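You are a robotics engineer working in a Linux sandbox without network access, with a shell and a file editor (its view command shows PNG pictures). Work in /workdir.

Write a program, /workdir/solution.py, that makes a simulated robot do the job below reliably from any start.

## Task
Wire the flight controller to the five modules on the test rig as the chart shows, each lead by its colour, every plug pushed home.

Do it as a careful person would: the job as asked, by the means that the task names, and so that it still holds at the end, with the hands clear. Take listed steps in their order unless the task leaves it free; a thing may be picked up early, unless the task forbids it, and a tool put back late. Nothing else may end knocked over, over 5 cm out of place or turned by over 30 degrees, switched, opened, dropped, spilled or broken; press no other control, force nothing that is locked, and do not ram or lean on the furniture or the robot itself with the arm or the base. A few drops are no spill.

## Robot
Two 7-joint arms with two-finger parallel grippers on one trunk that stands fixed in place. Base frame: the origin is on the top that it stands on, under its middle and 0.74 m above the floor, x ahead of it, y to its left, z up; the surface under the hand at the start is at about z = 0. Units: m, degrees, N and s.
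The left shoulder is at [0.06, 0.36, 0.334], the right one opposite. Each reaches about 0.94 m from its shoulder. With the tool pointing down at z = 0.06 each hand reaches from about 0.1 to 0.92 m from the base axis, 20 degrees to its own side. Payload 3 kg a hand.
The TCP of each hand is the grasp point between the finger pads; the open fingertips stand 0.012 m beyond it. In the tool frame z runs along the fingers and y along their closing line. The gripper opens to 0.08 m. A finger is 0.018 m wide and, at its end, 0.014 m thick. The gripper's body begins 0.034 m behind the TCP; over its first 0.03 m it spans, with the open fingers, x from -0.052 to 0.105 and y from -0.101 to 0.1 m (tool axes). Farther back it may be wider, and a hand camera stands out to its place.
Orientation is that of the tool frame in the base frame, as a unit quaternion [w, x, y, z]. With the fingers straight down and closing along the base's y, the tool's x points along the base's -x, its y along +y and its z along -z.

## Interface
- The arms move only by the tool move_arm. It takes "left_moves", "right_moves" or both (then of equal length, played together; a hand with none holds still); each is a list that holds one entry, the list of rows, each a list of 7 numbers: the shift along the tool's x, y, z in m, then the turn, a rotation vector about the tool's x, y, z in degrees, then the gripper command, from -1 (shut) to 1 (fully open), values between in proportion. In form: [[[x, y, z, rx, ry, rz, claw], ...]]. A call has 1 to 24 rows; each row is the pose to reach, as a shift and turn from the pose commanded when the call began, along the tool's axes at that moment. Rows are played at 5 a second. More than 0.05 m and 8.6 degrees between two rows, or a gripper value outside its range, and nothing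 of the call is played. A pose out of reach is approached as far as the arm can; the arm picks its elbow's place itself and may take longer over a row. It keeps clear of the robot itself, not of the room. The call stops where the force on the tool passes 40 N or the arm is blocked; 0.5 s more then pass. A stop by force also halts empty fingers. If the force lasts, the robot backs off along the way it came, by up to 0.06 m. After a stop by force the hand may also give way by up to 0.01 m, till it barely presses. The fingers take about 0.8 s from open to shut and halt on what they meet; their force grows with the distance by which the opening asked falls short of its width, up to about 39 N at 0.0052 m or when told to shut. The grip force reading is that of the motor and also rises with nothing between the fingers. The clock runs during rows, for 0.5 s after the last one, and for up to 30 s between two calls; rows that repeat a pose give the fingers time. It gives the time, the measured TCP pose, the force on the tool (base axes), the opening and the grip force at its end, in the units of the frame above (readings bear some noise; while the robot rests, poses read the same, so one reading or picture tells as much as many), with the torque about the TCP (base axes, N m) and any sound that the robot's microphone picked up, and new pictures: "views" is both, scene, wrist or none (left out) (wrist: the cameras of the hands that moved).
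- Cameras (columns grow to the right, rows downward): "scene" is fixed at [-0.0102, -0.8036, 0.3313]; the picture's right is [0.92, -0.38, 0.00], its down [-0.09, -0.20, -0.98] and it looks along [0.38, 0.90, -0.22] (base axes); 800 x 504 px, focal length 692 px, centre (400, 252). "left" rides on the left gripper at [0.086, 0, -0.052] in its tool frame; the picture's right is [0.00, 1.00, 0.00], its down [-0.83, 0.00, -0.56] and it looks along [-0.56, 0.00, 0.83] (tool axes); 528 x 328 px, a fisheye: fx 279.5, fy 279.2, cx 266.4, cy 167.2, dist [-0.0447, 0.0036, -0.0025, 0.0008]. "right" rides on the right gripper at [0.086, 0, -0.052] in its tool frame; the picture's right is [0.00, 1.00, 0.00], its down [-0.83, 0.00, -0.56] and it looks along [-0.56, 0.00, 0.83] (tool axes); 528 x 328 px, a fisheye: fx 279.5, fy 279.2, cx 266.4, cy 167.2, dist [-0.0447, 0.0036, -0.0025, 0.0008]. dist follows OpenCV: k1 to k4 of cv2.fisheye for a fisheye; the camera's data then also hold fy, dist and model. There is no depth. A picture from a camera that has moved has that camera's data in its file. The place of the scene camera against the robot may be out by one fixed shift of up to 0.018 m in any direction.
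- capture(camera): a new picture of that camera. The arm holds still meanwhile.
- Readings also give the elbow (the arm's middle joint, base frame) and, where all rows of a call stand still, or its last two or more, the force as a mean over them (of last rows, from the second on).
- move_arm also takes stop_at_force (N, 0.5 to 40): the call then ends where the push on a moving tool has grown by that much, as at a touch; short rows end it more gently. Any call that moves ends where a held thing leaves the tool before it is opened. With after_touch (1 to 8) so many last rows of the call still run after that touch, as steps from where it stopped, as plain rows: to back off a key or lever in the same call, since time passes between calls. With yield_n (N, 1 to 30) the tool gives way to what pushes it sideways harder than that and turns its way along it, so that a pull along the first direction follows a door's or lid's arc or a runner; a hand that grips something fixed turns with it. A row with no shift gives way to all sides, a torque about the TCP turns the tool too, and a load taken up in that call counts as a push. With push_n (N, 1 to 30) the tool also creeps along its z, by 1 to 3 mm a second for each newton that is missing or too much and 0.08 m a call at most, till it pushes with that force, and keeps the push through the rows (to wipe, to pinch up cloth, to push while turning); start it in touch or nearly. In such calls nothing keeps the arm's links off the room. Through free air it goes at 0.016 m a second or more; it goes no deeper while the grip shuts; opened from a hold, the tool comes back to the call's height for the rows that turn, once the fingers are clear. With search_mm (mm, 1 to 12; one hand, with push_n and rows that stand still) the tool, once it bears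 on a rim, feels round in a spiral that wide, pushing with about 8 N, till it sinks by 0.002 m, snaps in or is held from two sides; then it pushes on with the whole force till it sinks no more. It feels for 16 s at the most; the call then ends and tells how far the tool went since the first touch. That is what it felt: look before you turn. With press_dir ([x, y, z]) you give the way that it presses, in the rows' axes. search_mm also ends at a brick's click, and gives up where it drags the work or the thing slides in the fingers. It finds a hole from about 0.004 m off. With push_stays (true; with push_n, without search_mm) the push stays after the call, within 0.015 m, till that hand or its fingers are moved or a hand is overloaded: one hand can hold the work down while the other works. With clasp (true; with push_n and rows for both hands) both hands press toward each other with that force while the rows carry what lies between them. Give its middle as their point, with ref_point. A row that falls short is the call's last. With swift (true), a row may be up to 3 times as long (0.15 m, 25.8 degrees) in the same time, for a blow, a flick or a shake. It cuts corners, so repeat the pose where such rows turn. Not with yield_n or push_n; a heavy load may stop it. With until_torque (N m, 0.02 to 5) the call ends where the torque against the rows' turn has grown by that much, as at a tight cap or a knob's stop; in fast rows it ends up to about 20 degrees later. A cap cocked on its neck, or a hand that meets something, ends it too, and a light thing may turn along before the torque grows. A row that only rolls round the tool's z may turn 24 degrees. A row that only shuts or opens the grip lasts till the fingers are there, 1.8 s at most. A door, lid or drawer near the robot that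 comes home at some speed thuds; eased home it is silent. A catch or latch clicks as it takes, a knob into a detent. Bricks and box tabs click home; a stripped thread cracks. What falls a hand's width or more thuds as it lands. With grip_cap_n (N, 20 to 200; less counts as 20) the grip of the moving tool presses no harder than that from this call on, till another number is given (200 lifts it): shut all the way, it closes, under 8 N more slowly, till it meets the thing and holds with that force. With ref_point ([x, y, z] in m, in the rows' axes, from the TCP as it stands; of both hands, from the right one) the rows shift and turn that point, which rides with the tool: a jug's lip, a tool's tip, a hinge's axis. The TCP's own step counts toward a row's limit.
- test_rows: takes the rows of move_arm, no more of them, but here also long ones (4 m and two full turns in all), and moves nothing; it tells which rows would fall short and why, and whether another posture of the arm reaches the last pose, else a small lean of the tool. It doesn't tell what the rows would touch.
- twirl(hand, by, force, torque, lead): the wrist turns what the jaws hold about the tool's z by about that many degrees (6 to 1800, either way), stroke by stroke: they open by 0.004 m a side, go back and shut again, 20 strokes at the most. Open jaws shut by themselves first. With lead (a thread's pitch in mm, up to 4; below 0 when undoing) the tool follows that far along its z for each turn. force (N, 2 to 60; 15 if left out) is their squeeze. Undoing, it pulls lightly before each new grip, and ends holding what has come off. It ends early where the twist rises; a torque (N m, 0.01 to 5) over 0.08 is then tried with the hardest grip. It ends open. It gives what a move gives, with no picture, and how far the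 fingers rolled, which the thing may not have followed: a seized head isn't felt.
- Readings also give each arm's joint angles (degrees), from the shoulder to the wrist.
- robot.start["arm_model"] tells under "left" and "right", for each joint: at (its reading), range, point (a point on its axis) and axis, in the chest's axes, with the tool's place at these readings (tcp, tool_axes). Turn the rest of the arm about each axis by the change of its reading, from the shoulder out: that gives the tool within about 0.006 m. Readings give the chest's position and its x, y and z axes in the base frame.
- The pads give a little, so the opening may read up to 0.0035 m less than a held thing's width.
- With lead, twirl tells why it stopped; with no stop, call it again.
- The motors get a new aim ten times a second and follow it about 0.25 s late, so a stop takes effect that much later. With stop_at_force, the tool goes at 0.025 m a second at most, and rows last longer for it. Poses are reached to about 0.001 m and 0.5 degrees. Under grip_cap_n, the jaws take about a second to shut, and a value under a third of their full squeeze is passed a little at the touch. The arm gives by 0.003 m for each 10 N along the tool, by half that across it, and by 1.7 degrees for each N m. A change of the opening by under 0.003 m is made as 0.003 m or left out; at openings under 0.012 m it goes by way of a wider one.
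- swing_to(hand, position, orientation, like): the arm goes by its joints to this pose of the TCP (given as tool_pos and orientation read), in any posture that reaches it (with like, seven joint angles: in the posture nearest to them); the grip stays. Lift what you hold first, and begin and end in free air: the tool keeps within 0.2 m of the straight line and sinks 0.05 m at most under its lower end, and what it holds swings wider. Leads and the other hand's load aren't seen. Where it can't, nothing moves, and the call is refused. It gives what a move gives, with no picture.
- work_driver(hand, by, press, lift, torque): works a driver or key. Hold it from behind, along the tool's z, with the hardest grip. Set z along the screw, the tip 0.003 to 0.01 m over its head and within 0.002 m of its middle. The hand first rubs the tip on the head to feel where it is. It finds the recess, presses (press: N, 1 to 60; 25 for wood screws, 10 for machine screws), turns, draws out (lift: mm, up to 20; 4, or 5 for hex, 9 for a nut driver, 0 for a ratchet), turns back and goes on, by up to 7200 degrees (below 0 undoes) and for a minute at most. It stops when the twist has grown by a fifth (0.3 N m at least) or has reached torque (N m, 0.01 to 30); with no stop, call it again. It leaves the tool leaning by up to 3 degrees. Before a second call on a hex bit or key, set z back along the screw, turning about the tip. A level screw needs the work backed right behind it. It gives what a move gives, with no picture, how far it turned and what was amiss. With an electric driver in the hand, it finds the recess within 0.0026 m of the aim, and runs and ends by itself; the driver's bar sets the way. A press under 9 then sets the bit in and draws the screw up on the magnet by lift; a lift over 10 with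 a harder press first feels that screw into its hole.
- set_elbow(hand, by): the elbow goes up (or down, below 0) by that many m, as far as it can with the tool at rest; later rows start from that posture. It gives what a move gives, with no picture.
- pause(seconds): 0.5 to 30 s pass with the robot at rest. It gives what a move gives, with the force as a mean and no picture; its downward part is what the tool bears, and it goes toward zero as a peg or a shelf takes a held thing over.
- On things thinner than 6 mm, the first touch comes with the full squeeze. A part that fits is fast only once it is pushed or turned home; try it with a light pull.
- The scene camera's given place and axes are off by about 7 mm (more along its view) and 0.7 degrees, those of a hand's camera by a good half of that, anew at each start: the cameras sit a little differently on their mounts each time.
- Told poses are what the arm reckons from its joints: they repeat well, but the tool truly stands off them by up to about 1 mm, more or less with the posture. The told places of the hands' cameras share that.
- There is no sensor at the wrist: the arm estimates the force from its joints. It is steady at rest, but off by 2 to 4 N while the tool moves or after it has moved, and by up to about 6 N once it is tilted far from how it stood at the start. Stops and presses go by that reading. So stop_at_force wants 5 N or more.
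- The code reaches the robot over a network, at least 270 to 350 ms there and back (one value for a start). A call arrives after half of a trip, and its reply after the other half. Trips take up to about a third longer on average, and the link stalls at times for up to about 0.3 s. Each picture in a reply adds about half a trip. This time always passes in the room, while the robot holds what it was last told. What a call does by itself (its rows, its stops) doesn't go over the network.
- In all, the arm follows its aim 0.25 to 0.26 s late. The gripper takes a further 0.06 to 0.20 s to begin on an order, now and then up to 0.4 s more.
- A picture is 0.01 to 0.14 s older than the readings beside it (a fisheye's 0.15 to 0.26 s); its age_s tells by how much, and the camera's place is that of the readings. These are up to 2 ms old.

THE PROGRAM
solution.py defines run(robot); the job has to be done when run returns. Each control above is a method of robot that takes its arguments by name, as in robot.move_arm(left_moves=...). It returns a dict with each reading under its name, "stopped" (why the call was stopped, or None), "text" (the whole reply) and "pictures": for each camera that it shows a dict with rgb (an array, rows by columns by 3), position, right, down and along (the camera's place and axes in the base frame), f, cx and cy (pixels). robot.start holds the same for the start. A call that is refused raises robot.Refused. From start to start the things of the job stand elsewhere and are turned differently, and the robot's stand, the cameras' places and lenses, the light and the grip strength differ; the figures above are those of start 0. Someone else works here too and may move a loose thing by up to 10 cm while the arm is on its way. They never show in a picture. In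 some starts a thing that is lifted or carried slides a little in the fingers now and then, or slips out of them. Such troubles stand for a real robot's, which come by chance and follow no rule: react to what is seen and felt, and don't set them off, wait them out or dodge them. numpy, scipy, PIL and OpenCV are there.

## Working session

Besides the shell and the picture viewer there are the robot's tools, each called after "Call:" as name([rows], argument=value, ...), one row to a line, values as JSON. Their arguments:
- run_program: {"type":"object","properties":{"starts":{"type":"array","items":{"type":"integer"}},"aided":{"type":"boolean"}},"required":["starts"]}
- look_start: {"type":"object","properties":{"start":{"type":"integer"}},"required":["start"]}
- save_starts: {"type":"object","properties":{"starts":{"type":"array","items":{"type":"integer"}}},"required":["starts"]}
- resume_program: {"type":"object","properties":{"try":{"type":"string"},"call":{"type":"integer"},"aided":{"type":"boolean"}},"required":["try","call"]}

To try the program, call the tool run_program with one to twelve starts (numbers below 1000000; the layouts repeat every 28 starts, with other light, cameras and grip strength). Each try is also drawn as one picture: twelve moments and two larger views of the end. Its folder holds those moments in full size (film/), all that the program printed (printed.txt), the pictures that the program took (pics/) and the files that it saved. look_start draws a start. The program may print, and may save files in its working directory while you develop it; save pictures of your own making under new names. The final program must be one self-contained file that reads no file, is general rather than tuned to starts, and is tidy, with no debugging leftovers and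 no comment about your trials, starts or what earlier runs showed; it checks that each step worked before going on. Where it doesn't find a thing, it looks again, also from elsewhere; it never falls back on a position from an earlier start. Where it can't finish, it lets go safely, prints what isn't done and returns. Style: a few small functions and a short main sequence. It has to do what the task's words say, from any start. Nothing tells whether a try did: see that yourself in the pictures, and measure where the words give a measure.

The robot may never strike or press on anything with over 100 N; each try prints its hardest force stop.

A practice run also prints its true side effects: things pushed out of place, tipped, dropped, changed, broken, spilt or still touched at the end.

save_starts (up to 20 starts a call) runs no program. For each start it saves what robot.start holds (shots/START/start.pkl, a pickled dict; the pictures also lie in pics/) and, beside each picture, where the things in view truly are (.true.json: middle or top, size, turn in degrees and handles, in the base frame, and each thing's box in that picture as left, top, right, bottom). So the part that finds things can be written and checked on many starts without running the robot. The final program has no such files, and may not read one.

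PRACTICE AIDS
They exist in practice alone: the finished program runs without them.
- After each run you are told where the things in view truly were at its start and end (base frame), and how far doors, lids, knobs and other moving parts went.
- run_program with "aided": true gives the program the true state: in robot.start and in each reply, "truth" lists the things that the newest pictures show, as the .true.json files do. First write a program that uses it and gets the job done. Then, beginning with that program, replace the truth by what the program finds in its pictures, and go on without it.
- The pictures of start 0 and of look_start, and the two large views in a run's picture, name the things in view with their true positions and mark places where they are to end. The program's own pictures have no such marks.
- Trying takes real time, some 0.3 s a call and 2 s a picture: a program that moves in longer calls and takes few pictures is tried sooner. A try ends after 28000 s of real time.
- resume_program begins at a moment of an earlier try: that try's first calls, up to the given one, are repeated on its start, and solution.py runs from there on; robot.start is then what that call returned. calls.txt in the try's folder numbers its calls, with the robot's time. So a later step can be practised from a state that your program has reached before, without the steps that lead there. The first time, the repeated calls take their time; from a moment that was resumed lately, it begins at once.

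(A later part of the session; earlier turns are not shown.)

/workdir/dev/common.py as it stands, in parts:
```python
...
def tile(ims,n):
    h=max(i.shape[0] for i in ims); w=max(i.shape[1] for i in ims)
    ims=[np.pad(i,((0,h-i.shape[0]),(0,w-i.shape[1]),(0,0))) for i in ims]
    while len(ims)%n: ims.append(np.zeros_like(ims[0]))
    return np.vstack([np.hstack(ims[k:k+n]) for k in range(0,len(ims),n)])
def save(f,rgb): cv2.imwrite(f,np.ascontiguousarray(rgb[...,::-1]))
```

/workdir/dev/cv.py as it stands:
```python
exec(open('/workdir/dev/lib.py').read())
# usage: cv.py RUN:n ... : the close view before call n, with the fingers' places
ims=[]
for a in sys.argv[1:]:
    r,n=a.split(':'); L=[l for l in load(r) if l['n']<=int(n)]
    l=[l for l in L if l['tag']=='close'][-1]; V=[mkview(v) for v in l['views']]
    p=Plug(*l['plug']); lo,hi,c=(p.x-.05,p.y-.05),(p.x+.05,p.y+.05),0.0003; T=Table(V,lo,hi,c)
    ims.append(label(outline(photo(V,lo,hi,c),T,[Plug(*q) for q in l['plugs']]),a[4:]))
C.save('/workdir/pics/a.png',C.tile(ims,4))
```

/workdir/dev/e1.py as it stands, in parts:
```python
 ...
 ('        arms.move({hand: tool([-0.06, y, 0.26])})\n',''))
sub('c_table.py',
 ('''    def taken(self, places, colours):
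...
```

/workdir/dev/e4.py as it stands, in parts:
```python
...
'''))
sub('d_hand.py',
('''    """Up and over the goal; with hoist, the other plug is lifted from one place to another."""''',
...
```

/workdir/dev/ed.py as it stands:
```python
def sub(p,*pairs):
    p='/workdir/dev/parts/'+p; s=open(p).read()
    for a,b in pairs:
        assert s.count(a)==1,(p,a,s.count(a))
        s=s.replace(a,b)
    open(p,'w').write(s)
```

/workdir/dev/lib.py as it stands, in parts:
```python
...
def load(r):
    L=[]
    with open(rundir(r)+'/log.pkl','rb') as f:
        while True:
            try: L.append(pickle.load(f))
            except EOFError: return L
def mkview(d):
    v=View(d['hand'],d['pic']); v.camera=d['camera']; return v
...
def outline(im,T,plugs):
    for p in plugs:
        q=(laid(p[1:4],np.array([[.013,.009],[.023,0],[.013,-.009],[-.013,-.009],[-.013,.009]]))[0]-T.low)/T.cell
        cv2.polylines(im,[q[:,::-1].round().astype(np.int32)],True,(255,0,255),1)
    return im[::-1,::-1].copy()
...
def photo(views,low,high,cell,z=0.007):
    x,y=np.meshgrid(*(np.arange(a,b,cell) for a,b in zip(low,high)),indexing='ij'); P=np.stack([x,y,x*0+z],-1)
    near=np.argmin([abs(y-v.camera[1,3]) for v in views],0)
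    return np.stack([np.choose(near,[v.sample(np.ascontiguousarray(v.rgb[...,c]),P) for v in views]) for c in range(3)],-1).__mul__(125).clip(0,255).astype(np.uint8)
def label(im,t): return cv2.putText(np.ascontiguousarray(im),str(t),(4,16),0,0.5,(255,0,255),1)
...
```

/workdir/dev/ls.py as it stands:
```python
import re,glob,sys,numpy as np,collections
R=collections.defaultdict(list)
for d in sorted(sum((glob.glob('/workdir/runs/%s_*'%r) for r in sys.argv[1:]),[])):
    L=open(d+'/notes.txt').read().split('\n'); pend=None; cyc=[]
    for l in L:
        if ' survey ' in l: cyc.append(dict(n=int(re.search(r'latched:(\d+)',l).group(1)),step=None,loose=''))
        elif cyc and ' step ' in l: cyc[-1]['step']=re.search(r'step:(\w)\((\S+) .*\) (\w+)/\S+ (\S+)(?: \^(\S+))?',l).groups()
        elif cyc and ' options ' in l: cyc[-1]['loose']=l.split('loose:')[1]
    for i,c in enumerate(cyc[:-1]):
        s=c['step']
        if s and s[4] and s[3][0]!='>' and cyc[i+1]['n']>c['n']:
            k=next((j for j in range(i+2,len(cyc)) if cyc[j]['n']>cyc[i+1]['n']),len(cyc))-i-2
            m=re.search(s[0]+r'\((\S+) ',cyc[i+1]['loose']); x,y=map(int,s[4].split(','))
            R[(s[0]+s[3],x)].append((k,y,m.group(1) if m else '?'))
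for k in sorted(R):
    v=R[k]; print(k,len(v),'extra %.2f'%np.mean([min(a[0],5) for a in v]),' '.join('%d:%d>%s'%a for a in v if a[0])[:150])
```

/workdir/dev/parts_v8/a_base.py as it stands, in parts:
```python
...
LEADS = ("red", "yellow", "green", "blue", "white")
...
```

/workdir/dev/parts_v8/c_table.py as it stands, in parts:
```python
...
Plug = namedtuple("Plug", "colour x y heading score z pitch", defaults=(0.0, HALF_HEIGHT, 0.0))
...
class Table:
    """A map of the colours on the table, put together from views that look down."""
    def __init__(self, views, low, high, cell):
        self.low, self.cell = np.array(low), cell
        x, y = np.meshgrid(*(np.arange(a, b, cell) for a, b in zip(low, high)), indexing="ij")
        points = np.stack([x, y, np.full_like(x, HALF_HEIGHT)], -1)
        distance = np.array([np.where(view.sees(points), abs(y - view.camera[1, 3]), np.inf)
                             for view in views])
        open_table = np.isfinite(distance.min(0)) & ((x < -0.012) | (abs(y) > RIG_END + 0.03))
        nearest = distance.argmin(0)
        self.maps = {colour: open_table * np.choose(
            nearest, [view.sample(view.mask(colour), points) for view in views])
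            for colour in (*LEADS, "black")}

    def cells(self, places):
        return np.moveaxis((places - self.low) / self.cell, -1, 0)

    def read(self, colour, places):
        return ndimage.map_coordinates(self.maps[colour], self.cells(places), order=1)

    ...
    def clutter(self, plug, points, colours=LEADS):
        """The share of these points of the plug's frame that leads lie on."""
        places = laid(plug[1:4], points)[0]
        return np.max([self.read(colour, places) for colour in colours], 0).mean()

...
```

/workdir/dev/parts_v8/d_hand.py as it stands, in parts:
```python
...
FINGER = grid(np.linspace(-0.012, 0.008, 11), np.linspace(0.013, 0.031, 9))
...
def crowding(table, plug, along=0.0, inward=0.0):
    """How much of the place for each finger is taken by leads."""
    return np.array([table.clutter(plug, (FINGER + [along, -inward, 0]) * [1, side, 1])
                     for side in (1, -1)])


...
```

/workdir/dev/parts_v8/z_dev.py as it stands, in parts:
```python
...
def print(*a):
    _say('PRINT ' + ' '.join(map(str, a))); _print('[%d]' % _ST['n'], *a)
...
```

View /workdir/pics/a.png

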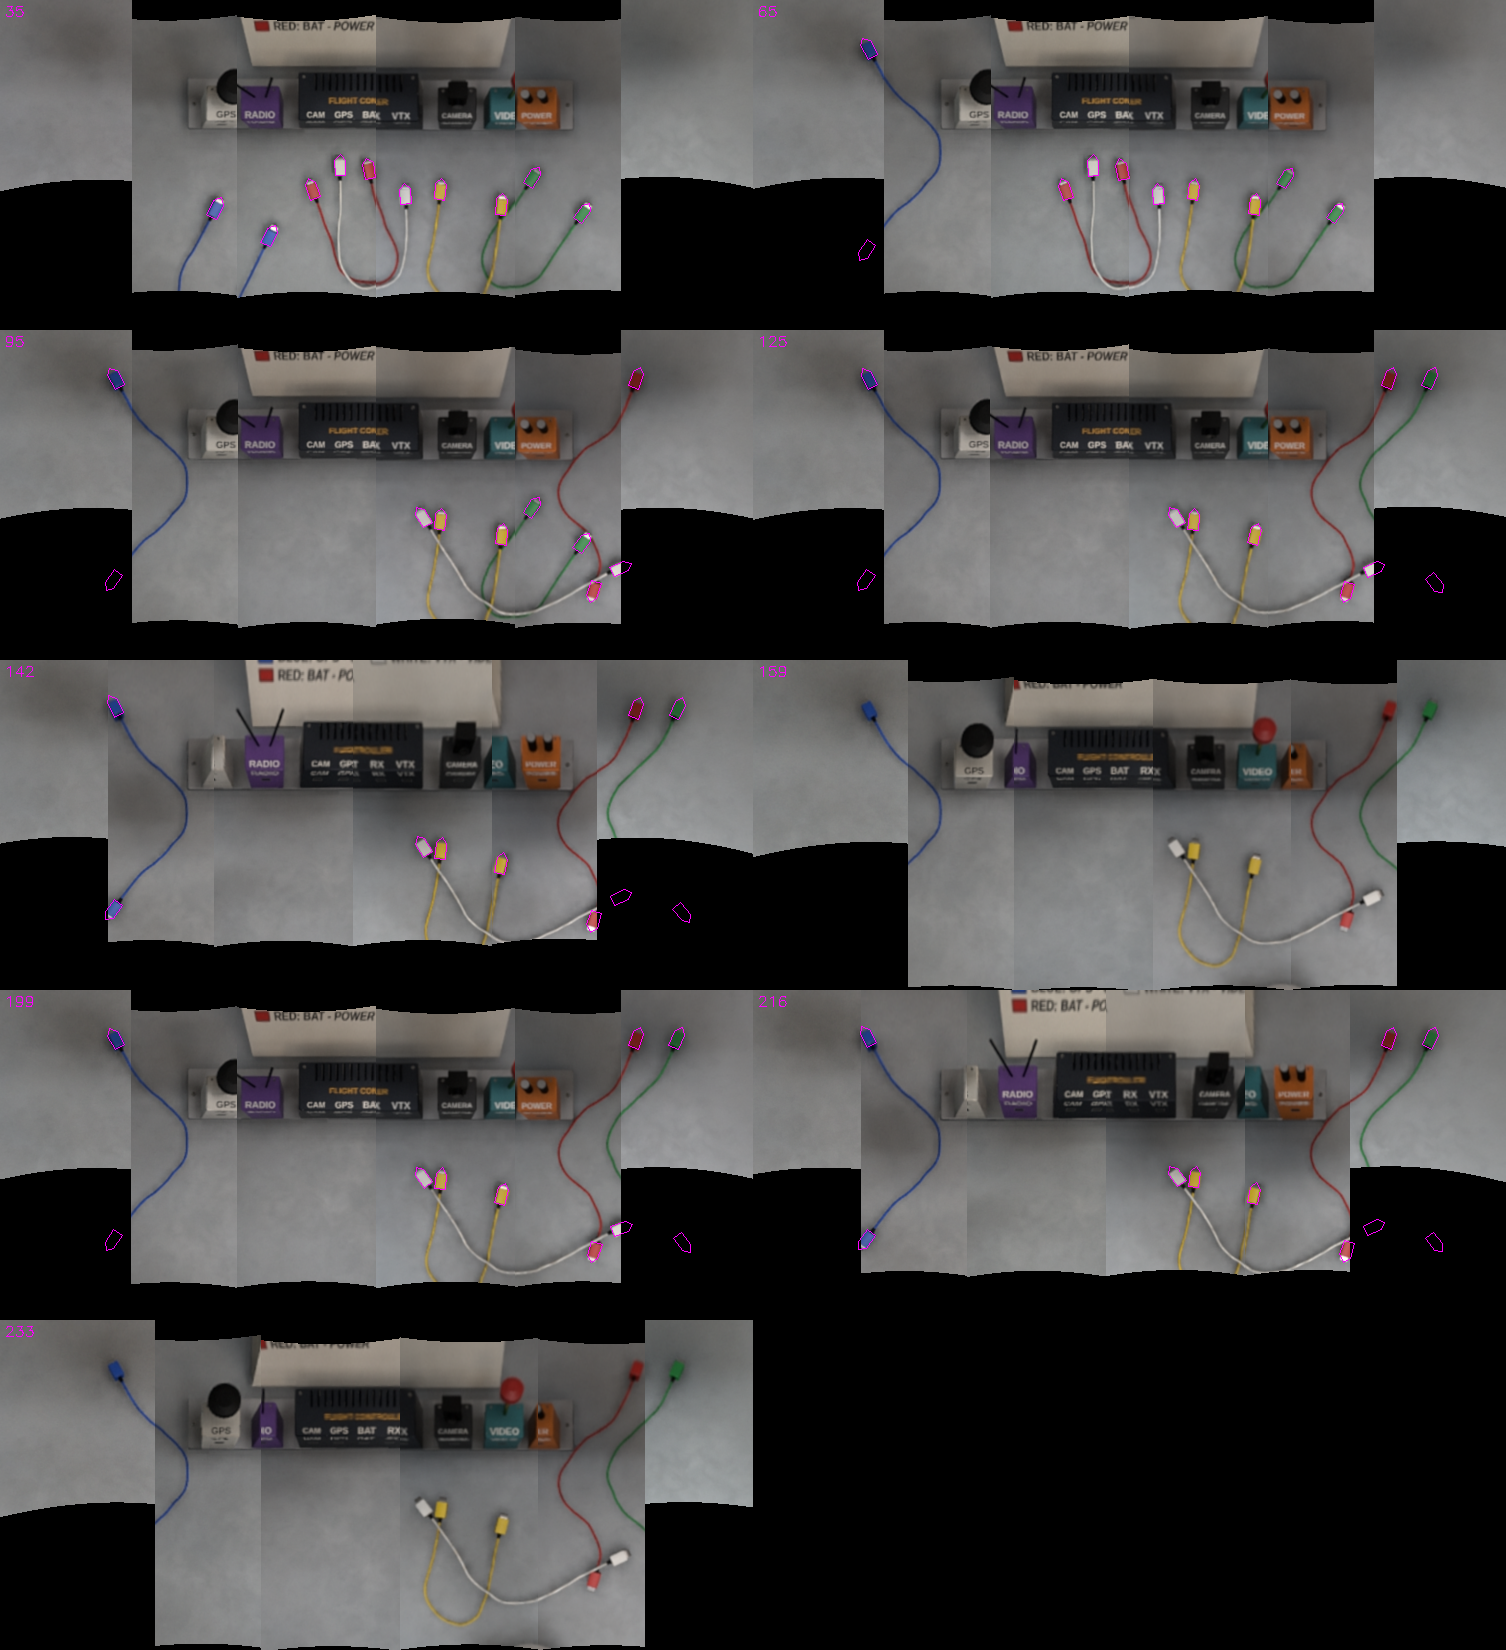

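```bash
cd /workdir; grep -a "^ *\(10[0-9]\|11[0-2]\) " runs/033_start172/notes.txt | cut -c1-260; echo; grep -a "pinched" runs/033_start181/notes.txt | cut -c1-200; cat > dev/sv2.py <<'E'
exec(open('/workdir/dev/lib.py').read())
# usage: sv2.py RUN:n ... : survey maps at or before these calls, front area only
ims=[]
for a in sys.argv[1:]:
    r,n=a.split(':'); L=load(r); i=max(i for i,l in enumerate(L) if l['tag']=='survey' and l['n']<=int(n)); l=L[i]
    V=[mkview(v) for v in l['views']]; lo,hi,c=(-0.3,-0.5),(0.04,0.5),0.0014; T=Table(V,lo,hi,c)
    P=[Plug(*p) for p in L[i+1].get('loose',[])] if i+1<len(L) else []
    ims.append(label(outline(photo(V,lo,hi,c),T,P),a[4:]))
C.save('/workdir/pics/a.png',C.tile(ims,2))
E
python3 dev/sv2.py 033_start181:{501,545,563,589,616,639} 033_start172:{95,122}
```

```text
104 gripped width:0.0175 plug:y(-153,-78,-16 s1.40) grasp:right/-20/0 J:36 18 4 153 39 24 18
108    ! move_arm stopped in row 3 (right hand): the force on the tool changed by as much as was asked; the commanded pose now lies on the row's line, as far along as the tool got []
108    ! move missed right:([-0.155 -0.411 0.48] [0.0068 -0.121 0.002 1.81 -0.242 -5.38] [1.1 0.898 -1])
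112    ! move_arm stopped in row 20 (right hand): the force on the tool changed by as much as was asked; the commanded pose now lies on the row's line, as far along as the tool got []
112    ! move missed right:([-0.124 -0.294 0.022] [-0.0022 0.0005 0.0061 0.112 -0.0111 0.02] [1 1.3 2.2])

601 pinched width:0.005 start:[-0.128 -0.148 0.0127] end:[-0.124 -0.151 0.016]
628 pinched width:0.0028 start:[-0.101 0.248 0.0143] end:[-0.208 0.3 0.0176]
```

View /workdir/pics/a.png

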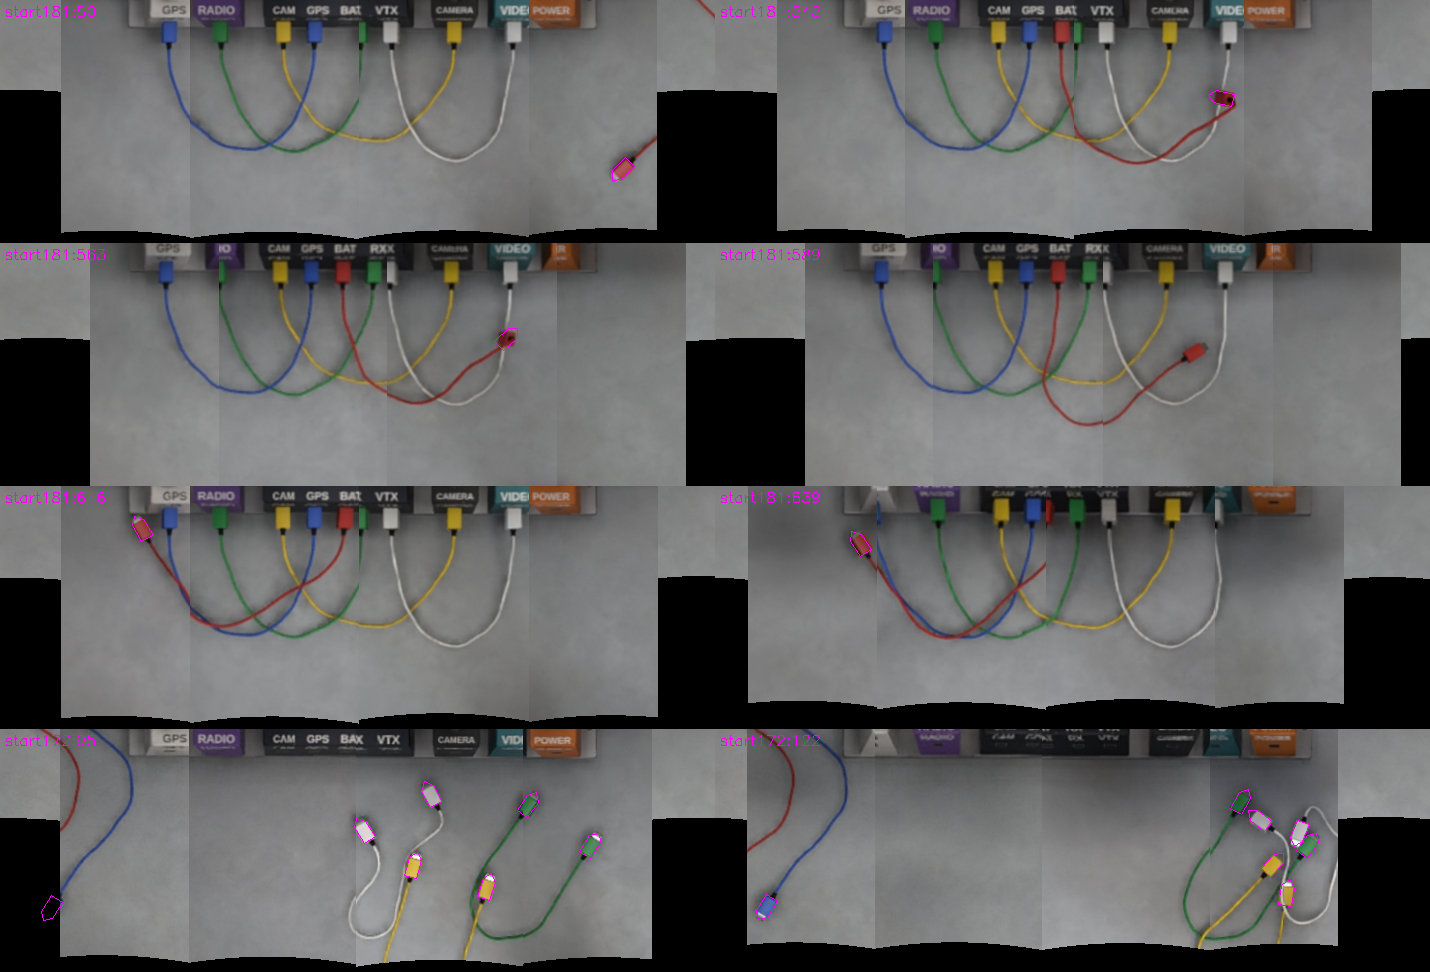

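```bash
cd /workdir; python3 dev/cv.py 033_start165:{780,802,824,846,885,910,932,958,980,1003,1030,1060}; cp pics/a.png pics/b.png; python3 dev/sv2.py 033_start165:{605,632,695,739,767,895}
```

```text
(no output)
```

View /workdir/pics/b.png

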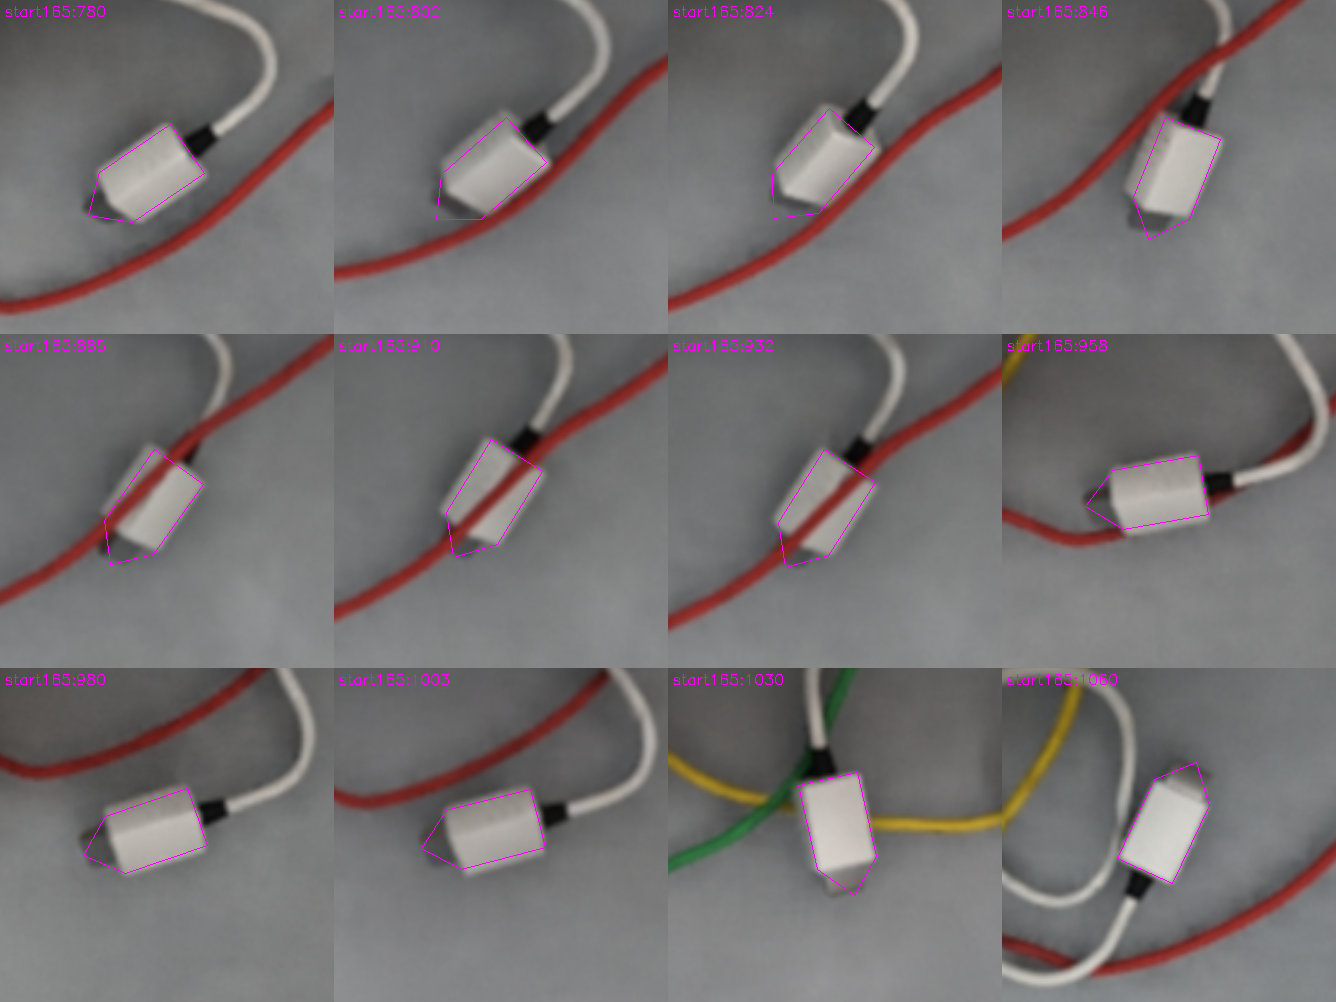

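View /workdir/pics/a.png

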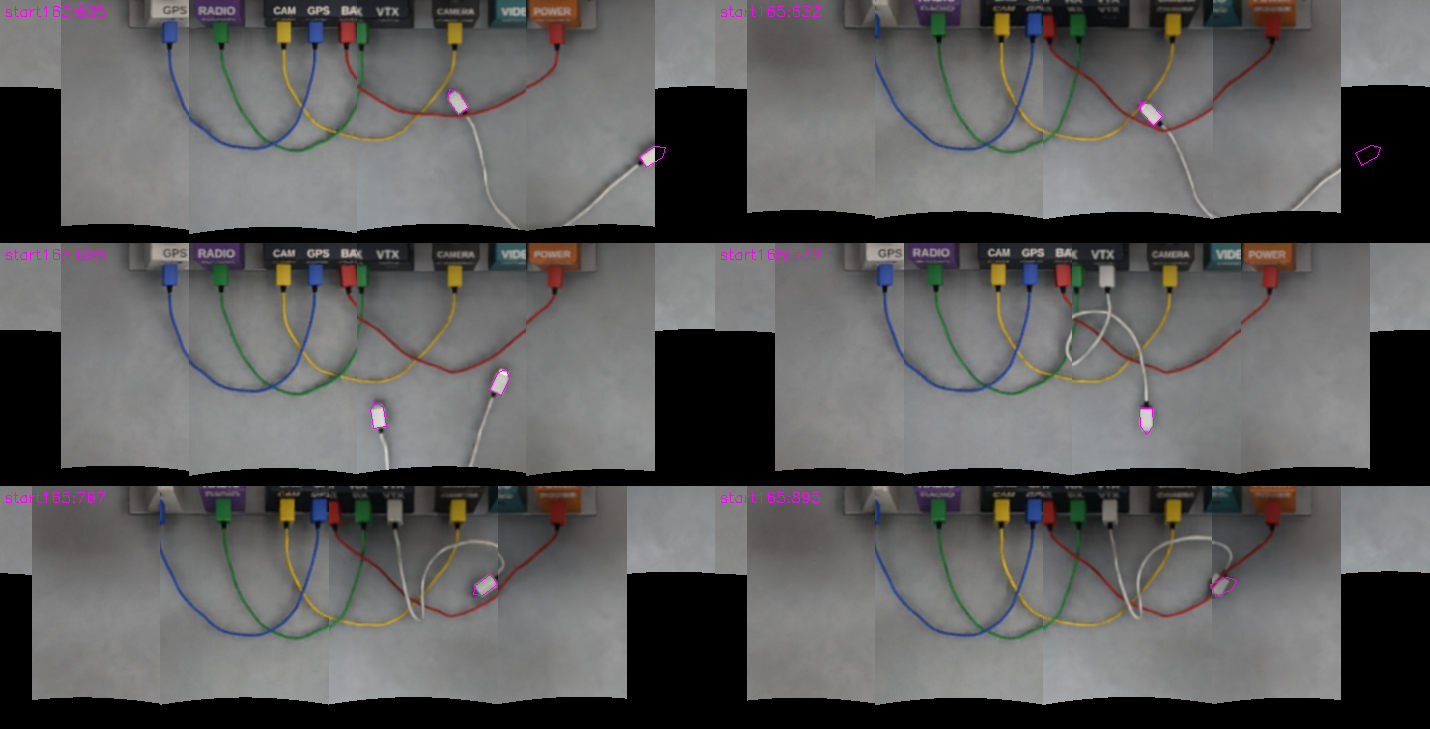

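```bash
cd /workdir; for d in runs/027_* runs/030_* runs/033_*; do python3 dev/tl.py $(basename $d) | sed "s/^/$(basename $d | cut -c10-) /"; done > /tmp/all.txt; grep -o "=> .*" /tmp/all.txt | sed 's/\(red\|white\|blue\|green\|yellow\)/X/; s/ tests.*//' | cut -c1-32 | sort | uniq -c | sort -rn; echo; grep "did not get" /tmp/all.txt | cut -c1-200; echo; grep "in the way" /tmp/all.txt | cut -c1-150; echo; grep -o " g[0-9.]* " /tmp/all.txt | tr -d ' g' | sort -n | tr '\n' ' '; echo; grep -o " p[0-9][0-9.]*" /tmp/all.txt | tr -d ' p' | sort -n | tr '\n' ' '
```

```text
     39 => the fingers did not close on 
     35 => All five leads are plugged in
     29 => the X plug lies too near the 
     19 => something was in the way of t
     17 => the X lead offers no hold.
     14 => the X plug sits at a bad angl
      8 => the hand did not get to where
      2 => the lead slipped out of the f
      2 => the X plug is no longer where
      1 => the plug has slid back in the
      1 => the X plug has turned in the 
      1 => Not plugged in: POWER.

137 577 .##..#.##. L5 p5.4 !reach(s at the shoulder)) [589>-124,-41,75 short61 F0,0,0] => the hand did not get to where the  !reach(s at the shoulder)) [595>-91,20,330 short278 F0,0,0] !!50N [598>-30,
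137 600 .#.....##. L5 $13.3 r(-205,-438,-144) R/25/0 4 ^-95,-165 b2.4 !reach(s at the shoulder)) [615>-91,-150,480 short123 F-1,-1,0] !reach(s at the shoulder)) [616>-91,-150,420 short137 F-1,-1,0] !r
159 414 .##..#.#.. L4 $11.2 w(-58,-490,-167) R/0/25 6 ^-95,-270 !reach(s at the shoulder)) [429>-92,-255,480 short132 F0,-1,0] !reach(s at the shoulder)) [430>-92,-255,420 short144 F-1,-1,0] !reach(s 
153 605 #########. L9 $3.2 r(-82,-134,-36) R/0/12 9 b10.3 crowd[0.16 0] !f [618>-55,-285,75 short112 F2,2,-3] !f [620>-98,-405,75 short225 F4,7,-4] !f [621>-72,-181,22 short11 F0,4,1] => the hand did 
165 605 ######.#.# L8 $6.9 w(-105,-141,34) R/0/0 6 ^-125,-270 crowd[0.24 0] !f [619>-110,-363,480 short403 F8,5,-7] !f [621>-218,-15,75 short131 F8,-3,-2] => the hand did not get to where the 
165 739 ########.# L9 $2.4 w(-205,-104,-179) L/22/0 8 !reach(s at the shoulder)) [752>-55,-210,75 short53 F1,1,1] !reach(s at the shoulder)) [755>-102,-150,75 short27 F0,1,0] !reach(s at the shoulder)
172 95 .......... L0 $1.6 y(-155,-78,-16) R/-20/0 >130,-440 ^-170,-410 !f [108>-155,-411,480 short121 F1,0,-1] !f [112>-124,-294,22 short6 F1,1,2] => the hand did not get to where the 
181 616 #########. L9 $none p2.8 !f [629>-133,224,18 short34 F6,2,0] => the hand did not get to where the 

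137 634 .##..#.##. L5 $13.9 r(-142,-319,145) R/12/0 9 ^-95,-55 b3.45 crowd[0 0.15] !reach(t the robot's body) [643>-139,-321,30 short33 F1,-1,0] => so
138 95 .......... L0 $1.7 r(-100,118,-5) L/4/0 >130,440 ^-170,410 !f [103>-103,117,14 short10 F0,1,0] => something was in the way of the fi
143 125 .......... L0 $1.9 y(-104,-115,26) L/4/0 >130,510 ^-170,480 crowd[0.47 0] !f [133>-106,-117,17 short8 F0,-2,2] => something was in the way of 
143 142 .......... L0 $3.7 y(-102,-115,25) L/-10/0 >130,510 ^-170,480 crowd[0.49 0] !f [150>-104,-116,18 short9 F-1,-2,0] => something was in the way 
147 65 .......... L0 $1.5 y(-94,-94,0) R/-20/0 >130,-510 ^-170,-480 !f [73>-91,-94,15 short9 F1,0,0] => something was in the way of the fi
147 142 .......... L0 $7.9 w(-135,57,-84) L/4/0 >130,510 ^-170,480 crowd[0.57 0.13] !f [150>-133,64,17 short12 F-2,0,0] => something was in the way of
147 189 .......... L0 $7 w(-168,12,-45) L/25/0 8 ^-95,45 crowd[0.74 0] !f [199>-171,13,19 short9 F1,2,2] => something was in the way of the fi
159 167 .......... L0 $2.6 y(-16,-457,-104) R/12/0 2 ^-110,-135 b4.65 crowd[0.07 0.66] !f [177>-15,-455,21 short9 F0,-1,1] => something was in the way
159 186 .......... L0 $3.9 y(-16,-458,-102) R/0/0 2 ^-110,-135 b4.05 crowd[0.13 0.58] !f [196>-19,-455,19 short11 F0,0,2] => something was in the way 
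149 65 .......... L0 $2.9 r(-112,12,-7) L/4/0 >130,440 ^-170,410 crowd[0 0.07] !f [73>-115,12,17 short4 F0,0,0] => something was in the way of the fi
154 95 .......... L0 $5 r(-87,227,-35) R/4/0 >130,-510 ^-170,-480 crowd[0 0.31] !f [103>-90,229,17 short8 F0,1,0] => something was in the way of the f
154 112 .......... L0 $5.8 r(-114,223,-79) L/-10/0 >130,510 ^-170,480 crowd[0.75 0] !f [120>-115,223,18 short9 F0,0,1] => something was in the way of 
154 398 ...##..... L2 !f [408>-92,236,12 short4 F0,-2,1] => something was in the way of the fi
165 125 .......... L0 $4.8 w(-101,-81,33) R/-10/0 >130,-560 ^-170,-530 crowd[0 0.27] !f [133>-101,-81,18 short7 F0,1,1] => something was in the way of
165 142 .......... L0 $6.8 w(-99,-82,31) R/-10/-12 >130,-560 ^-170,-530 crowd[0 0.28] !f [150>-101,-81,18 short8 F1,1,2] => something was in the way o
165 199 .......... L0 $8.3 w(-101,-82,36) R/-10/0 >130,-560 ^-170,-530 crowd[0 0.23] !f [207>-101,-82,18 short7 F0,0,8] => something was in the way of
165 216 .......... L0 $10.1 w(-99,-82,34) R/-20/-12 >130,-560 ^-170,-530 crowd[0 0.21] !f [224>-98,-81,19 short8 F1,0,5] => something was in the way o
172 152 .......... L0 $4.6 g(-66,-235,-33) R/4/12 >130,-520 ^-170,-490 crowd[0 0.21] !f [160>-68,-234,17 short9 F0,1,0] => something was in the way of
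172 169 .......... L0 $6.6 g(-65,-235,-31) R/4/12 >130,-520 ^-170,-490 crowd[0 0.22] !f [177>-68,-234,17 short9 F0,0,-2] => something was in the way o

0.0 0.0 0.0 2.2 2.2 12.9 12.9 13.0 13.0 13.0 13.2 13.2 13.2 13.2 13.2 13.2 13.2 13.2 13.3 13.3 13.3 14.3 18.4 20.3 20.3 20.6 20.7 21.0 21.3 22.4 
0.0 0.0 0.0 0.0 0.0 0.0 0.0 0.0 0.0 0.0 1.7 1.8 2.1 2.1 2.1 2.2 2.2 2.3 2.4 2.4 2.4 2.4 2.5 2.5 2.7 2.8 2.8 2.9 3.2 3.2 3.2 4.0 4.3 4.4 4.6 4.6 4.8 4.8 4.8 4.9 5.0 5.0 5.1 5.3 5.4 5.5 
```

```bash
cd /workdir; grep "too near" /tmp/all.txt | cut -c1-100 | sed 's/ => .*//'; echo; grep "bad angl" /tmp/all.txt | cut -c1-130 | sed 's/ => .*//'; awk '{n[$1]++} END {for (k in n) printf "%s:%d ", k, n[k]}' <(grep " L[0-9]" /tmp/all.txt)
```

```text
137 311 .##....#.. L3 $0.5 g(-87,-31,-42) L/12/0 5 b1.35
137 413 .##..#.##. L5 $1.9 w(-93,23,65) R/0/-25 6 b20.6
137 446 .##..#.##. L5 $4.4 w(-92,18,62) L/12/-25 6 b10.8
137 460 .##..#.##. L5 $4.3 w(-88,26,60) L/0/-25 6 b10.2
137 493 .##..#.##. L5 $6.7 w(-92,18,63) R/12/-25 6 b11.1
137 507 .##..#.##. L5 $7.1 w(-88,26,60) L/12/-25 6 b10.9
137 540 .##..#.##. L5 $9.4 w(-92,19,61) R/0/-25 6 b11.2
137 721 .##.##.##. L6 $8.9 r(-101,-178,-89) R/22/25 9 b9.15
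140 514 #########. L9 $1.4 r(-100,-265,-64) L/12/12 9 b3.15
140 528 #########. L9 $3.4 r(-98,-266,-64) L/12/12 9 b2.85
142 285 .##..#.... L3 $0.8 y(-86,-135,-48) L/22/0 7
142 389 .##..#.##. L5 $5.8 w(-94,-0,76) R/22/-25 6 b14.2
143 577 #########. L9 $2 r(-98,-252,-63) L/12/12 9 b1.8
143 591 #########. L9 $4 r(-97,-253,-64) L/12/12 9 b1.8
147 585 #########. L9 $7.4 r(-94,-249,-58) R/0/25 9 b5.1
147 599 #########. L9 $9.3 r(-93,-250,-66) R/0/25 9 b4.05
148 359 .##...###. L5 $0.8 g(-104,-51,-60) L/12/0 5 b?
148 586 #########. L9 $1.6 r(-92,-263,-70) L/12/25 9 b2.25
148 600 #########. L9 $3.6 r(-91,-264,-70) L/12/25 9 b2.7
150 65 .......... L0 $3.3 g(-86,-280,-38) R/-10/12 >130,-440 ^-170,-410
152 353 .##..###.. L5 $1.9 w(-79,-257,-68) L/25/25 8
152 367 .##..###.. L5 $3.9 w(-77,-257,-66) L/25/25 8
159 65 .......... L0 $1.2 g(-85,-272,6) R/-20/0 >130,-440 ^-170,-410
149 448 #.###.###. L7 $2.6 r(-103,-218,-49) L/25/0 9 b?
153 542 #########. L9 $7.5 r(-102,-216,-47) R/0/0 9 b10.5
158 621 #########. L9 $7.6 r(-104,-217,-41) L/4/0 >-95,-165
165 895 ########.# L9 $6.9 w(-102,-208,-66) R/22/0 8 b10.8
170 517 #########. L9 $7.7 r(-103,-205,-60) R/0/12 9 b1.65
181 545 #########. L9 $14.6 r(-98,-212,79) L/14/-25 >-95,-165

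151 391 .##..####. L6 $1 b(136,-513,-28) R/25/0 0 ^-215,45 b1.65 held(-1.5,-1.5,6)
151 555 ####.##### L9 $4.4 r(-107,13,60) R/12/0 4 b12.8 crowd[0.19 0.19] held(-0.9,-0.3,26.2) nohole !f [575>-116,-35,15 short2 F0
151 585 ####.##### L9 $0.5 r(-104,-33,33) L/12/0 4 held(-0.6,-8.4,26.6) nohole !f [604>-205,-75,15 short7 F0,0,0]
154 438 ...##..... L2 $1.2 b(-133,252,109) R/25/0 0 held(-1.2,0.3,7.8)
154 549 ...##..... L2 $1.2 b(-244,162,95) R/25/0 0 b3.45 held(-0.9,-2.1,5.6)
157 263 ..#....#.. L2 $0.4 g(138,-512,-21) R/12/0 1 ^-95,-35 b2.55 held(-0.3,-1.65,6.8) !f [289>-191,65,15 short3 F0,0,1]
161 236 ..#....#.. L2 $0.8 g(133,-438,-25) R/12/0 1 ^-200,25 b3 held(0.3,-1.8,7) nohole !f [262>-161,105,15 short2 F2,0,1]
161 365 ..#..#.#.. L3 $1.7 g(-164,182,149) R/12/0 1 b-1.35 held(0.45,0,11.6) nohole
165 632 ######.#.# L8 $6.8 w(-121,-111,42) R/0/0 6 ^-125,-250 crowd[0.22 0] held(0.3,-0.6,8.4) nohole !f [658>-98,-155,13 short4 F
165 1017 ########.# L9 $3.2 w(-157,9,-178) L/22/0 8 b9.45 crowd[0.21 0.26] held(0.9,-1.35,7.2) !f [1036>-102,-150,16 short6 F0,2,1
172 514 .##..###.. L5 $2.1 w(-122,-126,-147) L/22/12 8 b11.1 held(0.6,-3,7.4) !f [534>-102,-170,16 short4 F3,0,2]
182 155 .......... L0 $0.2 w(-71,-80,1) L/22/0 8 ^-125,5 held(1.35,-1.8,13.8)
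182 397 ..#...###. L4 $0.7 g(134,-439,-25) R/12/0 1 ^-215,-15 b3.75 held(1.35,-2.55,8) !f [423>-205,65,15 short3 F1,0,2]
184 370 .##..#.##. L5 $1.5 w(-98,37,56) R/0/-12 6 b7.05 held(-1.35,-7.35,36.2) !f [389>-98,45,13 short10 F-1,-1,2]
136:15 137:36 138:17 139:16 140:18 141:15 142:22 143:21 144:16 145:15 146:15 147:22 148:21 149:19 150:18 151:19 152:19 153:21 154:41 155:15 156:18 157:17 158:22 159:21 160:16 161:19 162:16 163:15 165:39 170:18 172:24 178:16 181:24 182:22 184:17 187:18 
```

```bash
cd /workdir; cat > dev/t13.py <<'E'
import re,glob,sys,numpy as np
R=[]
for d in sorted(sum((glob.glob('/workdir/runs/%s_*'%r) for r in sys.argv[1:]),[])):
    b=None
    for l in open(d+'/notes.txt'):
        if ' behind ' in l:
            m=re.search(r'back:\[(\S+) (\S+)\]',l); b=float(m.group(2)) if m else None
        elif ' pick ' in l: g=re.search(r'grasp:\w+/(\S+)/(\S+)',l).groups()
        elif ' held ' in l and b is not None:
            m=re.search(r'back:\[(\S+) (\S+)\] pitch:(\S+)',l); R.append((b,float(m.group(3)),float(g[0]))); b=None
R=np.array(R)
for lo,hi in ((-3,0.5),(0.5,1.5),(1.5,2.2),(2.2,3),(3,4),(4,6),(6,9),(9,25)):
    s=R[(R[:,0]>=lo)&(R[:,0]<hi)]
    print(lo,hi,len(s),'assumed %.1f'%np.degrees(np.arcsin(s[:,0].clip(0).mean()/30)),np.percentile(s[:,1],[0,10,50,90,100]).round(1))
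E
python3 dev/t13.py 030 033
```

```text
Traceback (most recent call last):
  File "/workdir/dev/t13.py", line 10, in <module>
    m=re.search(r'back:\[(\S+) (\S+)\] pitch:(\S+)',l); R.append((b,float(m.group(3)),float(g[0]))); b=None
                                                                          ^^^^^^^
AttributeError: 'NoneType' object has no attribute 'group'
```

```bash
cd /workdir; sed -i "s/elif ' held ' in l and/elif ' held back' in l and/" dev/t13.py; python3 dev/t13.py 030 033
```

```text
-3 0.5 104 assumed 0.1 [-5.4 -1.7 -0.6  2.4 26.6]
0.5 1.5 30 assumed 1.9 [-5.4 -3.5  0.9  1.8  8.4]
1.5 2.2 33 assumed 3.5 [-4.8 -4.2 -0.2  3.5 10.6]
2.2 3 42 assumed 4.9 [-7.  -3.8 -2.8  3.6 12.4]
3 4 27 assumed 6.2 [-4.8 -3.7 -1.6  6.6 10.8]
4 6 8 assumed 9.2 [-4.4 -3.6 -0.2  1.5  4. ]
6 9 5 assumed 13.2 [-2.4 -2.1 -1.4 21.6 36.2]
9 25 4 assumed 22.2 [ 3.2  4.4  7.3 20.6 26.2]
```

```bash
cd /workdir; grep -n " L[0-9]" /tmp/all.txt | grep -A2 " g1[2-4]\.[0-9] " | grep -v "^[0-9]*[:-]1\(65\|37\) " | sed 's/^[0-9]*[:-]//; s/ [#.]\{10\}//; s/=> the fingers did not close on the ./X/; s/SNAP.*/SNAP/; s/crowd\[[^]]*\]//' | cut -c1-100
```

```text
-
139 357 L5 $1.4 g(-215,23,-125) L/12/0 5 b3.6 g13.2 X
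139 381 L5 $1 g(-195,14,-83) L/12/0 5 b2.55 SNAP
139 416 L6 $0.3 b(136,442,30) L/12/0 3 ^-110,271 b3.75 SNAP
-
144 438 L7 $1 b(-119,271,93) R/25/0 0 b4.35 g13.0 X
144 460 L7 $2.6 b(-109,273,63) R/25/-12 0 SNAP
144 495 L8 $3.2 r(136,-442,-23) R/12/0 4 ^-125,-225 b3 SNAP
-
158 359 L5 $1.4 g(-215,24,-129) L/12/0 5 b4.95 g13.0 X
158 383 L5 $3.2 g(-203,23,-128) L/0/0 5 b4.65 g13.3 X
158 407 L5 p4.0
158 433 L5 $4.4 g(-211,38,-87) L/12/12 5 b4.95 held(-0.45,-2.4,4) SNAP
-
158 514 L7 $1.1 b(-137,269,102) R/25/0 0 b3 g13.3 X
158 538 L7 $0.7 b(-114,268,61) R/25/0 0 !f feel1.11 SNAP
158 577 L8 $4.6 r(136,-510,-24) R/12/0 4 ^-95,-165 b2.7 nohole nohole nohole SNAP
-
160 357 L5 $1.4 g(-215,23,-128) L/12/0 5 b3 g13.3 X
160 381 L5 $0.9 g(-192,15,-83) L/12/0 5 b1.5 nohole SNAP
160 417 L6 $2.6 b(139,-439,18) R/0/0 3 ^-230,171 b3 nohole SNAP
-
161 272 L2 $1.3 g(-151,98,-33) R/12/0 1 ^-200,-15 b3.3 g13.0 X
161 296 L2 p1.8
161 322 L2 $0.9 g(-217,27,-78) L/12/0 5 ^-125,185 b3.15 held(-0.45,-5.7,10.8) SNAP
-
-
170 531 L9 $9.1 r(-99,-200,-72) L/4/25 >-95,-165  g14.3 X
170 553 L9 p4.9
170 580 L9 $5 r(-99,-165,-29) R/0/0 9 nohole SNAP
-
172 625 L7 $1.1 b(-135,272,99) R/25/0 0 b3.45 g13.2 X
172 648 L7 $2.6 b(-124,274,66) R/25/-12 0 SNAP
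172 684 L8 $4.5 r(136,513,29) L/22/0 9 ^-200,5 b2.85 SNAP
-
182 191 L0 $0.6 w(-86,-191,-44) L/22/0 8 ^-125,5 b9.45 g13.2 X
182 212 L0 p5.5
182 239 L0 $0.3 w(-49,-131,-14) L/22/0 8 ^-125,5 b2.4 SNAP
-
182 563 L7 $0.9 b(-132,277,79) R/25/0 0 b2.85 g13.2 X
182 585 L7 $2.8 b(-131,281,76) R/25/-12 0 b3.15 g13.2 X
182 609 L7 p1.7
182 635 L7 $0.5 b(-112,267,48) R/25/0 0 SNAP
-
184 480 L7 $1.2 b(-151,263,107) R/25/0 0 b3.45 g13.2 X
184 504 L7 $0.7 b(-128,266,64) R/25/0 0 SNAP
184 539 L8 $6.7 r(135,-514,-30) R/12/0 4 ^-95,-385 b2.1 SNAP
-
187 197 L1 $1.2 w(-133,12,101) R/12/0 6 b1.95 g13.2 X
187 220 L1 $2.8 w(-120,16,98) R/0/0 6 b2.25 g13.2 X
187 244 L1 p4.8
187 271 L1 $0.8 w(-119,39,67) R/12/0 6 nohole SNAP
```

```bash
cd /workdir; python3 dev/ls.py 033; cat dev/pu.py | head -20
```

```text
('b3', -230) 2 extra 0.00 
('b3', -155) 1 extra 0.00 
('b3', -140) 1 extra 1.00 1:271>-151,263,107
('b3', -125) 8 extra 0.62 1:271>-135,272,99 1:271>-116,283,53 3:271>-132,277,79
('g1', -215) 4 extra 0.00 
('g1', -200) 3 extra 0.33 1:25>-215,23,-128
('g5', -230) 1 extra 0.00 
('g5', -155) 1 extra 0.00 
('g5', -125) 3 extra 0.33 1:185>-164,182,149
('r4', -125) 1 extra 0.00 
('r4', -95) 5 extra 1.60 3:-165>-103,-205,-60 6:-165>-98,-212,79
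('r9', -215) 1 extra 0.00 
('r9', -200) 5 extra 0.00 
('w6', -185) 1 extra 5.00 13:-90>-205,-104,-179
('w6', -140) 1 extra 0.00 
('w6', -125) 1 extra 1.00 1:-250>-122,-126,-147
('w8', -215) 1 extra 0.00 
('w8', -200) 2 extra 0.00 
('w8', -185) 1 extra 0.00 
('w8', -125) 4 extra 0.75 3:5>-133,12,101
('w8', -95) 1 extra 1.00 1:45>-98,37,56
('y2', -230) 1 extra 0.00 
('y2', -170) 2 extra 0.00 
('y2', -125) 3 extra 0.00 
('y7', -155) 2 extra 0.00 
('y7', -140) 2 extra 0.00 
('y7', -125) 2 extra 0.00 
import sys,re,glob,collections
import numpy as np
rows=[]
for r in sys.argv[1:]:
  for d in sorted(glob.glob('/workdir/runs/%s_*'%r)):
    cur=None;pu=[]
    def flush():
        global pu
        if pu: rows.append((d[-8:],cur,pu))
        pu=[]
    for l in open(d+'/notes.txt'):
        t=l.split(None,1)[1].strip()
        if t.startswith('step'):
            flush(); m=re.search(r'(left|right)/(-?\d+)/-?\d+ (\S+)',t); cur=m.groups()
        elif t.startswith('push'):
            m=re.search(r'depth:(\S+) force:\[(.*?)\] snap:(\w+)',t); pu.append((float(m.group(1)),*map(float,m.group(2).split()),m.group(3)=='True'))
        elif t.startswith(('sight','survey')): flush()
    flush()
by=collections.defaultdict(list)
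for d,cur,pu in rows:
```

```bash
cd /workdir; python3 - <<'E'
exec(open('dev/ed.py').read())
sub('c_table.py',('''            for colour in (*LEADS, "black")}
''','''            for colour in (*LEADS, "black")}
        leads = np.max([self.maps[colour] for colour in LEADS], 0)
        self.maps["thick"] = ndimage.grey_opening(leads, round(0.008 / cell))
'''))
sub('d_hand.py',('''    """How much of the place for each finger is taken by leads."""
    return np.array([table.clutter(plug, (FINGER + [along, -inward, 0]) * [1, side, 1])
                     for side in (1, -1)])
''','''    """How much of the place for each finger is taken by leads; their plugs count fivefold."""
    fingers = [(FINGER + [along, -inward, 0]) * [1, side, 1] for side in (1, -1)]
    return np.array([table.clutter(plug, finger) + 4 * table.clutter(plug, finger, ["thick"])
                     for finger in fingers])
'''))
E
cat > dev/t14.py <<'E'
exec(open('/workdir/dev/lib.py').read())
import os
for d in sorted(sum((glob.glob('/workdir/runs/%s_*'%r) for r in sys.argv[1:]),[])):
    L=load(os.path.basename(d))
    for i,l in enumerate(L):
        if l['tag']=='close': c=l
        if l['tag']=='pick':
            ok=i+1<len(L) and L[i+1]['tag']=='gripped'
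            if ok and max(l['crowd'])<0.03: continue
            p=Plug(*c['plug']); T=Table([mkview(c['views'][0])],(p.x-.11,p.y-.11),(p.x+.11,p.y+.11),0.0008); q=Plug(*c['plugs'][0])
            cr=crowding(T,q); e=min(np.arange(-0.045,0.04,0.005),key=lambda a:crowding(T,q,a).sum()+abs(a))
            if not ok or cr.max()>0.33: print(d[-3:],l['n'],'ok %.1f'%(L[i+1]['width']*1e3) if ok else 'BLOCKED',l['crowd'],cr,'%.3f'%e,crowding(T,q,e))
E
python3 dev/t14.py 027 030 033
```

```text
137 640 BLOCKED [0.   0.15] [0.  0.2] -0.035 [0. 0.]
138 99 BLOCKED [0. 0.] [0.06 0.  ] -0.005 [0. 0.]
143 129 BLOCKED [0.47 0.  ] [2.7 0. ] -0.025 [0. 0.]
143 146 BLOCKED [0.49 0.  ] [2.78 0.  ] -0.025 [0. 0.]
147 69 BLOCKED [0. 0.] [0.03 0.  ] 0.010 [0. 0.]
147 146 BLOCKED [0.57 0.13] [1.99 0.11] -0.030 [0. 0.]
147 195 BLOCKED [0.74 0.  ] [3.7 0. ] 0.030 [0. 0.]
159 173 BLOCKED [0.07 0.66] [0.08 2.68] -0.040 [0. 0.]
159 192 BLOCKED [0.13 0.58] [0.38 2.25] -0.040 [0. 0.]
149 69 BLOCKED [0.   0.07] [0.   0.07] -0.000 [0.   0.07]
154 99 BLOCKED [0.   0.31] [0.   1.28] 0.015 [0. 0.]
154 116 BLOCKED [0.75 0.  ] [3.68 0.  ] 0.030 [0. 0.]
154 877 ok 17.1 [0.  0.4] [0.   0.54] -0.045 [0.   0.28]
165 129 BLOCKED [0.   0.27] [0.   1.29] 0.010 [0. 0.]
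165 146 BLOCKED [0.   0.28] [0.   1.33] 0.010 [0. 0.]
165 203 BLOCKED [0.   0.23] [0.   1.13] 0.010 [0. 0.]
165 220 BLOCKED [0.   0.21] [0.   1.03] 0.010 [0. 0.]
172 126 ok 16.9 [0.   0.26] [0.   0.33] -0.045 [0.   0.11]
172 156 BLOCKED [0.   0.21] [0.   0.96] 0.015 [0. 0.]
172 173 BLOCKED [0.   0.22] [0.   0.99] 0.010 [0. 0.]
```

```bash
cd /workdir; python3 dev/cv.py 027_start138:99 027_start147:69 030_start149:69 033_start165:129 033_start172:156 030_start154:99 030_start154:877 033_start172:126
```

```text
(no output)
```

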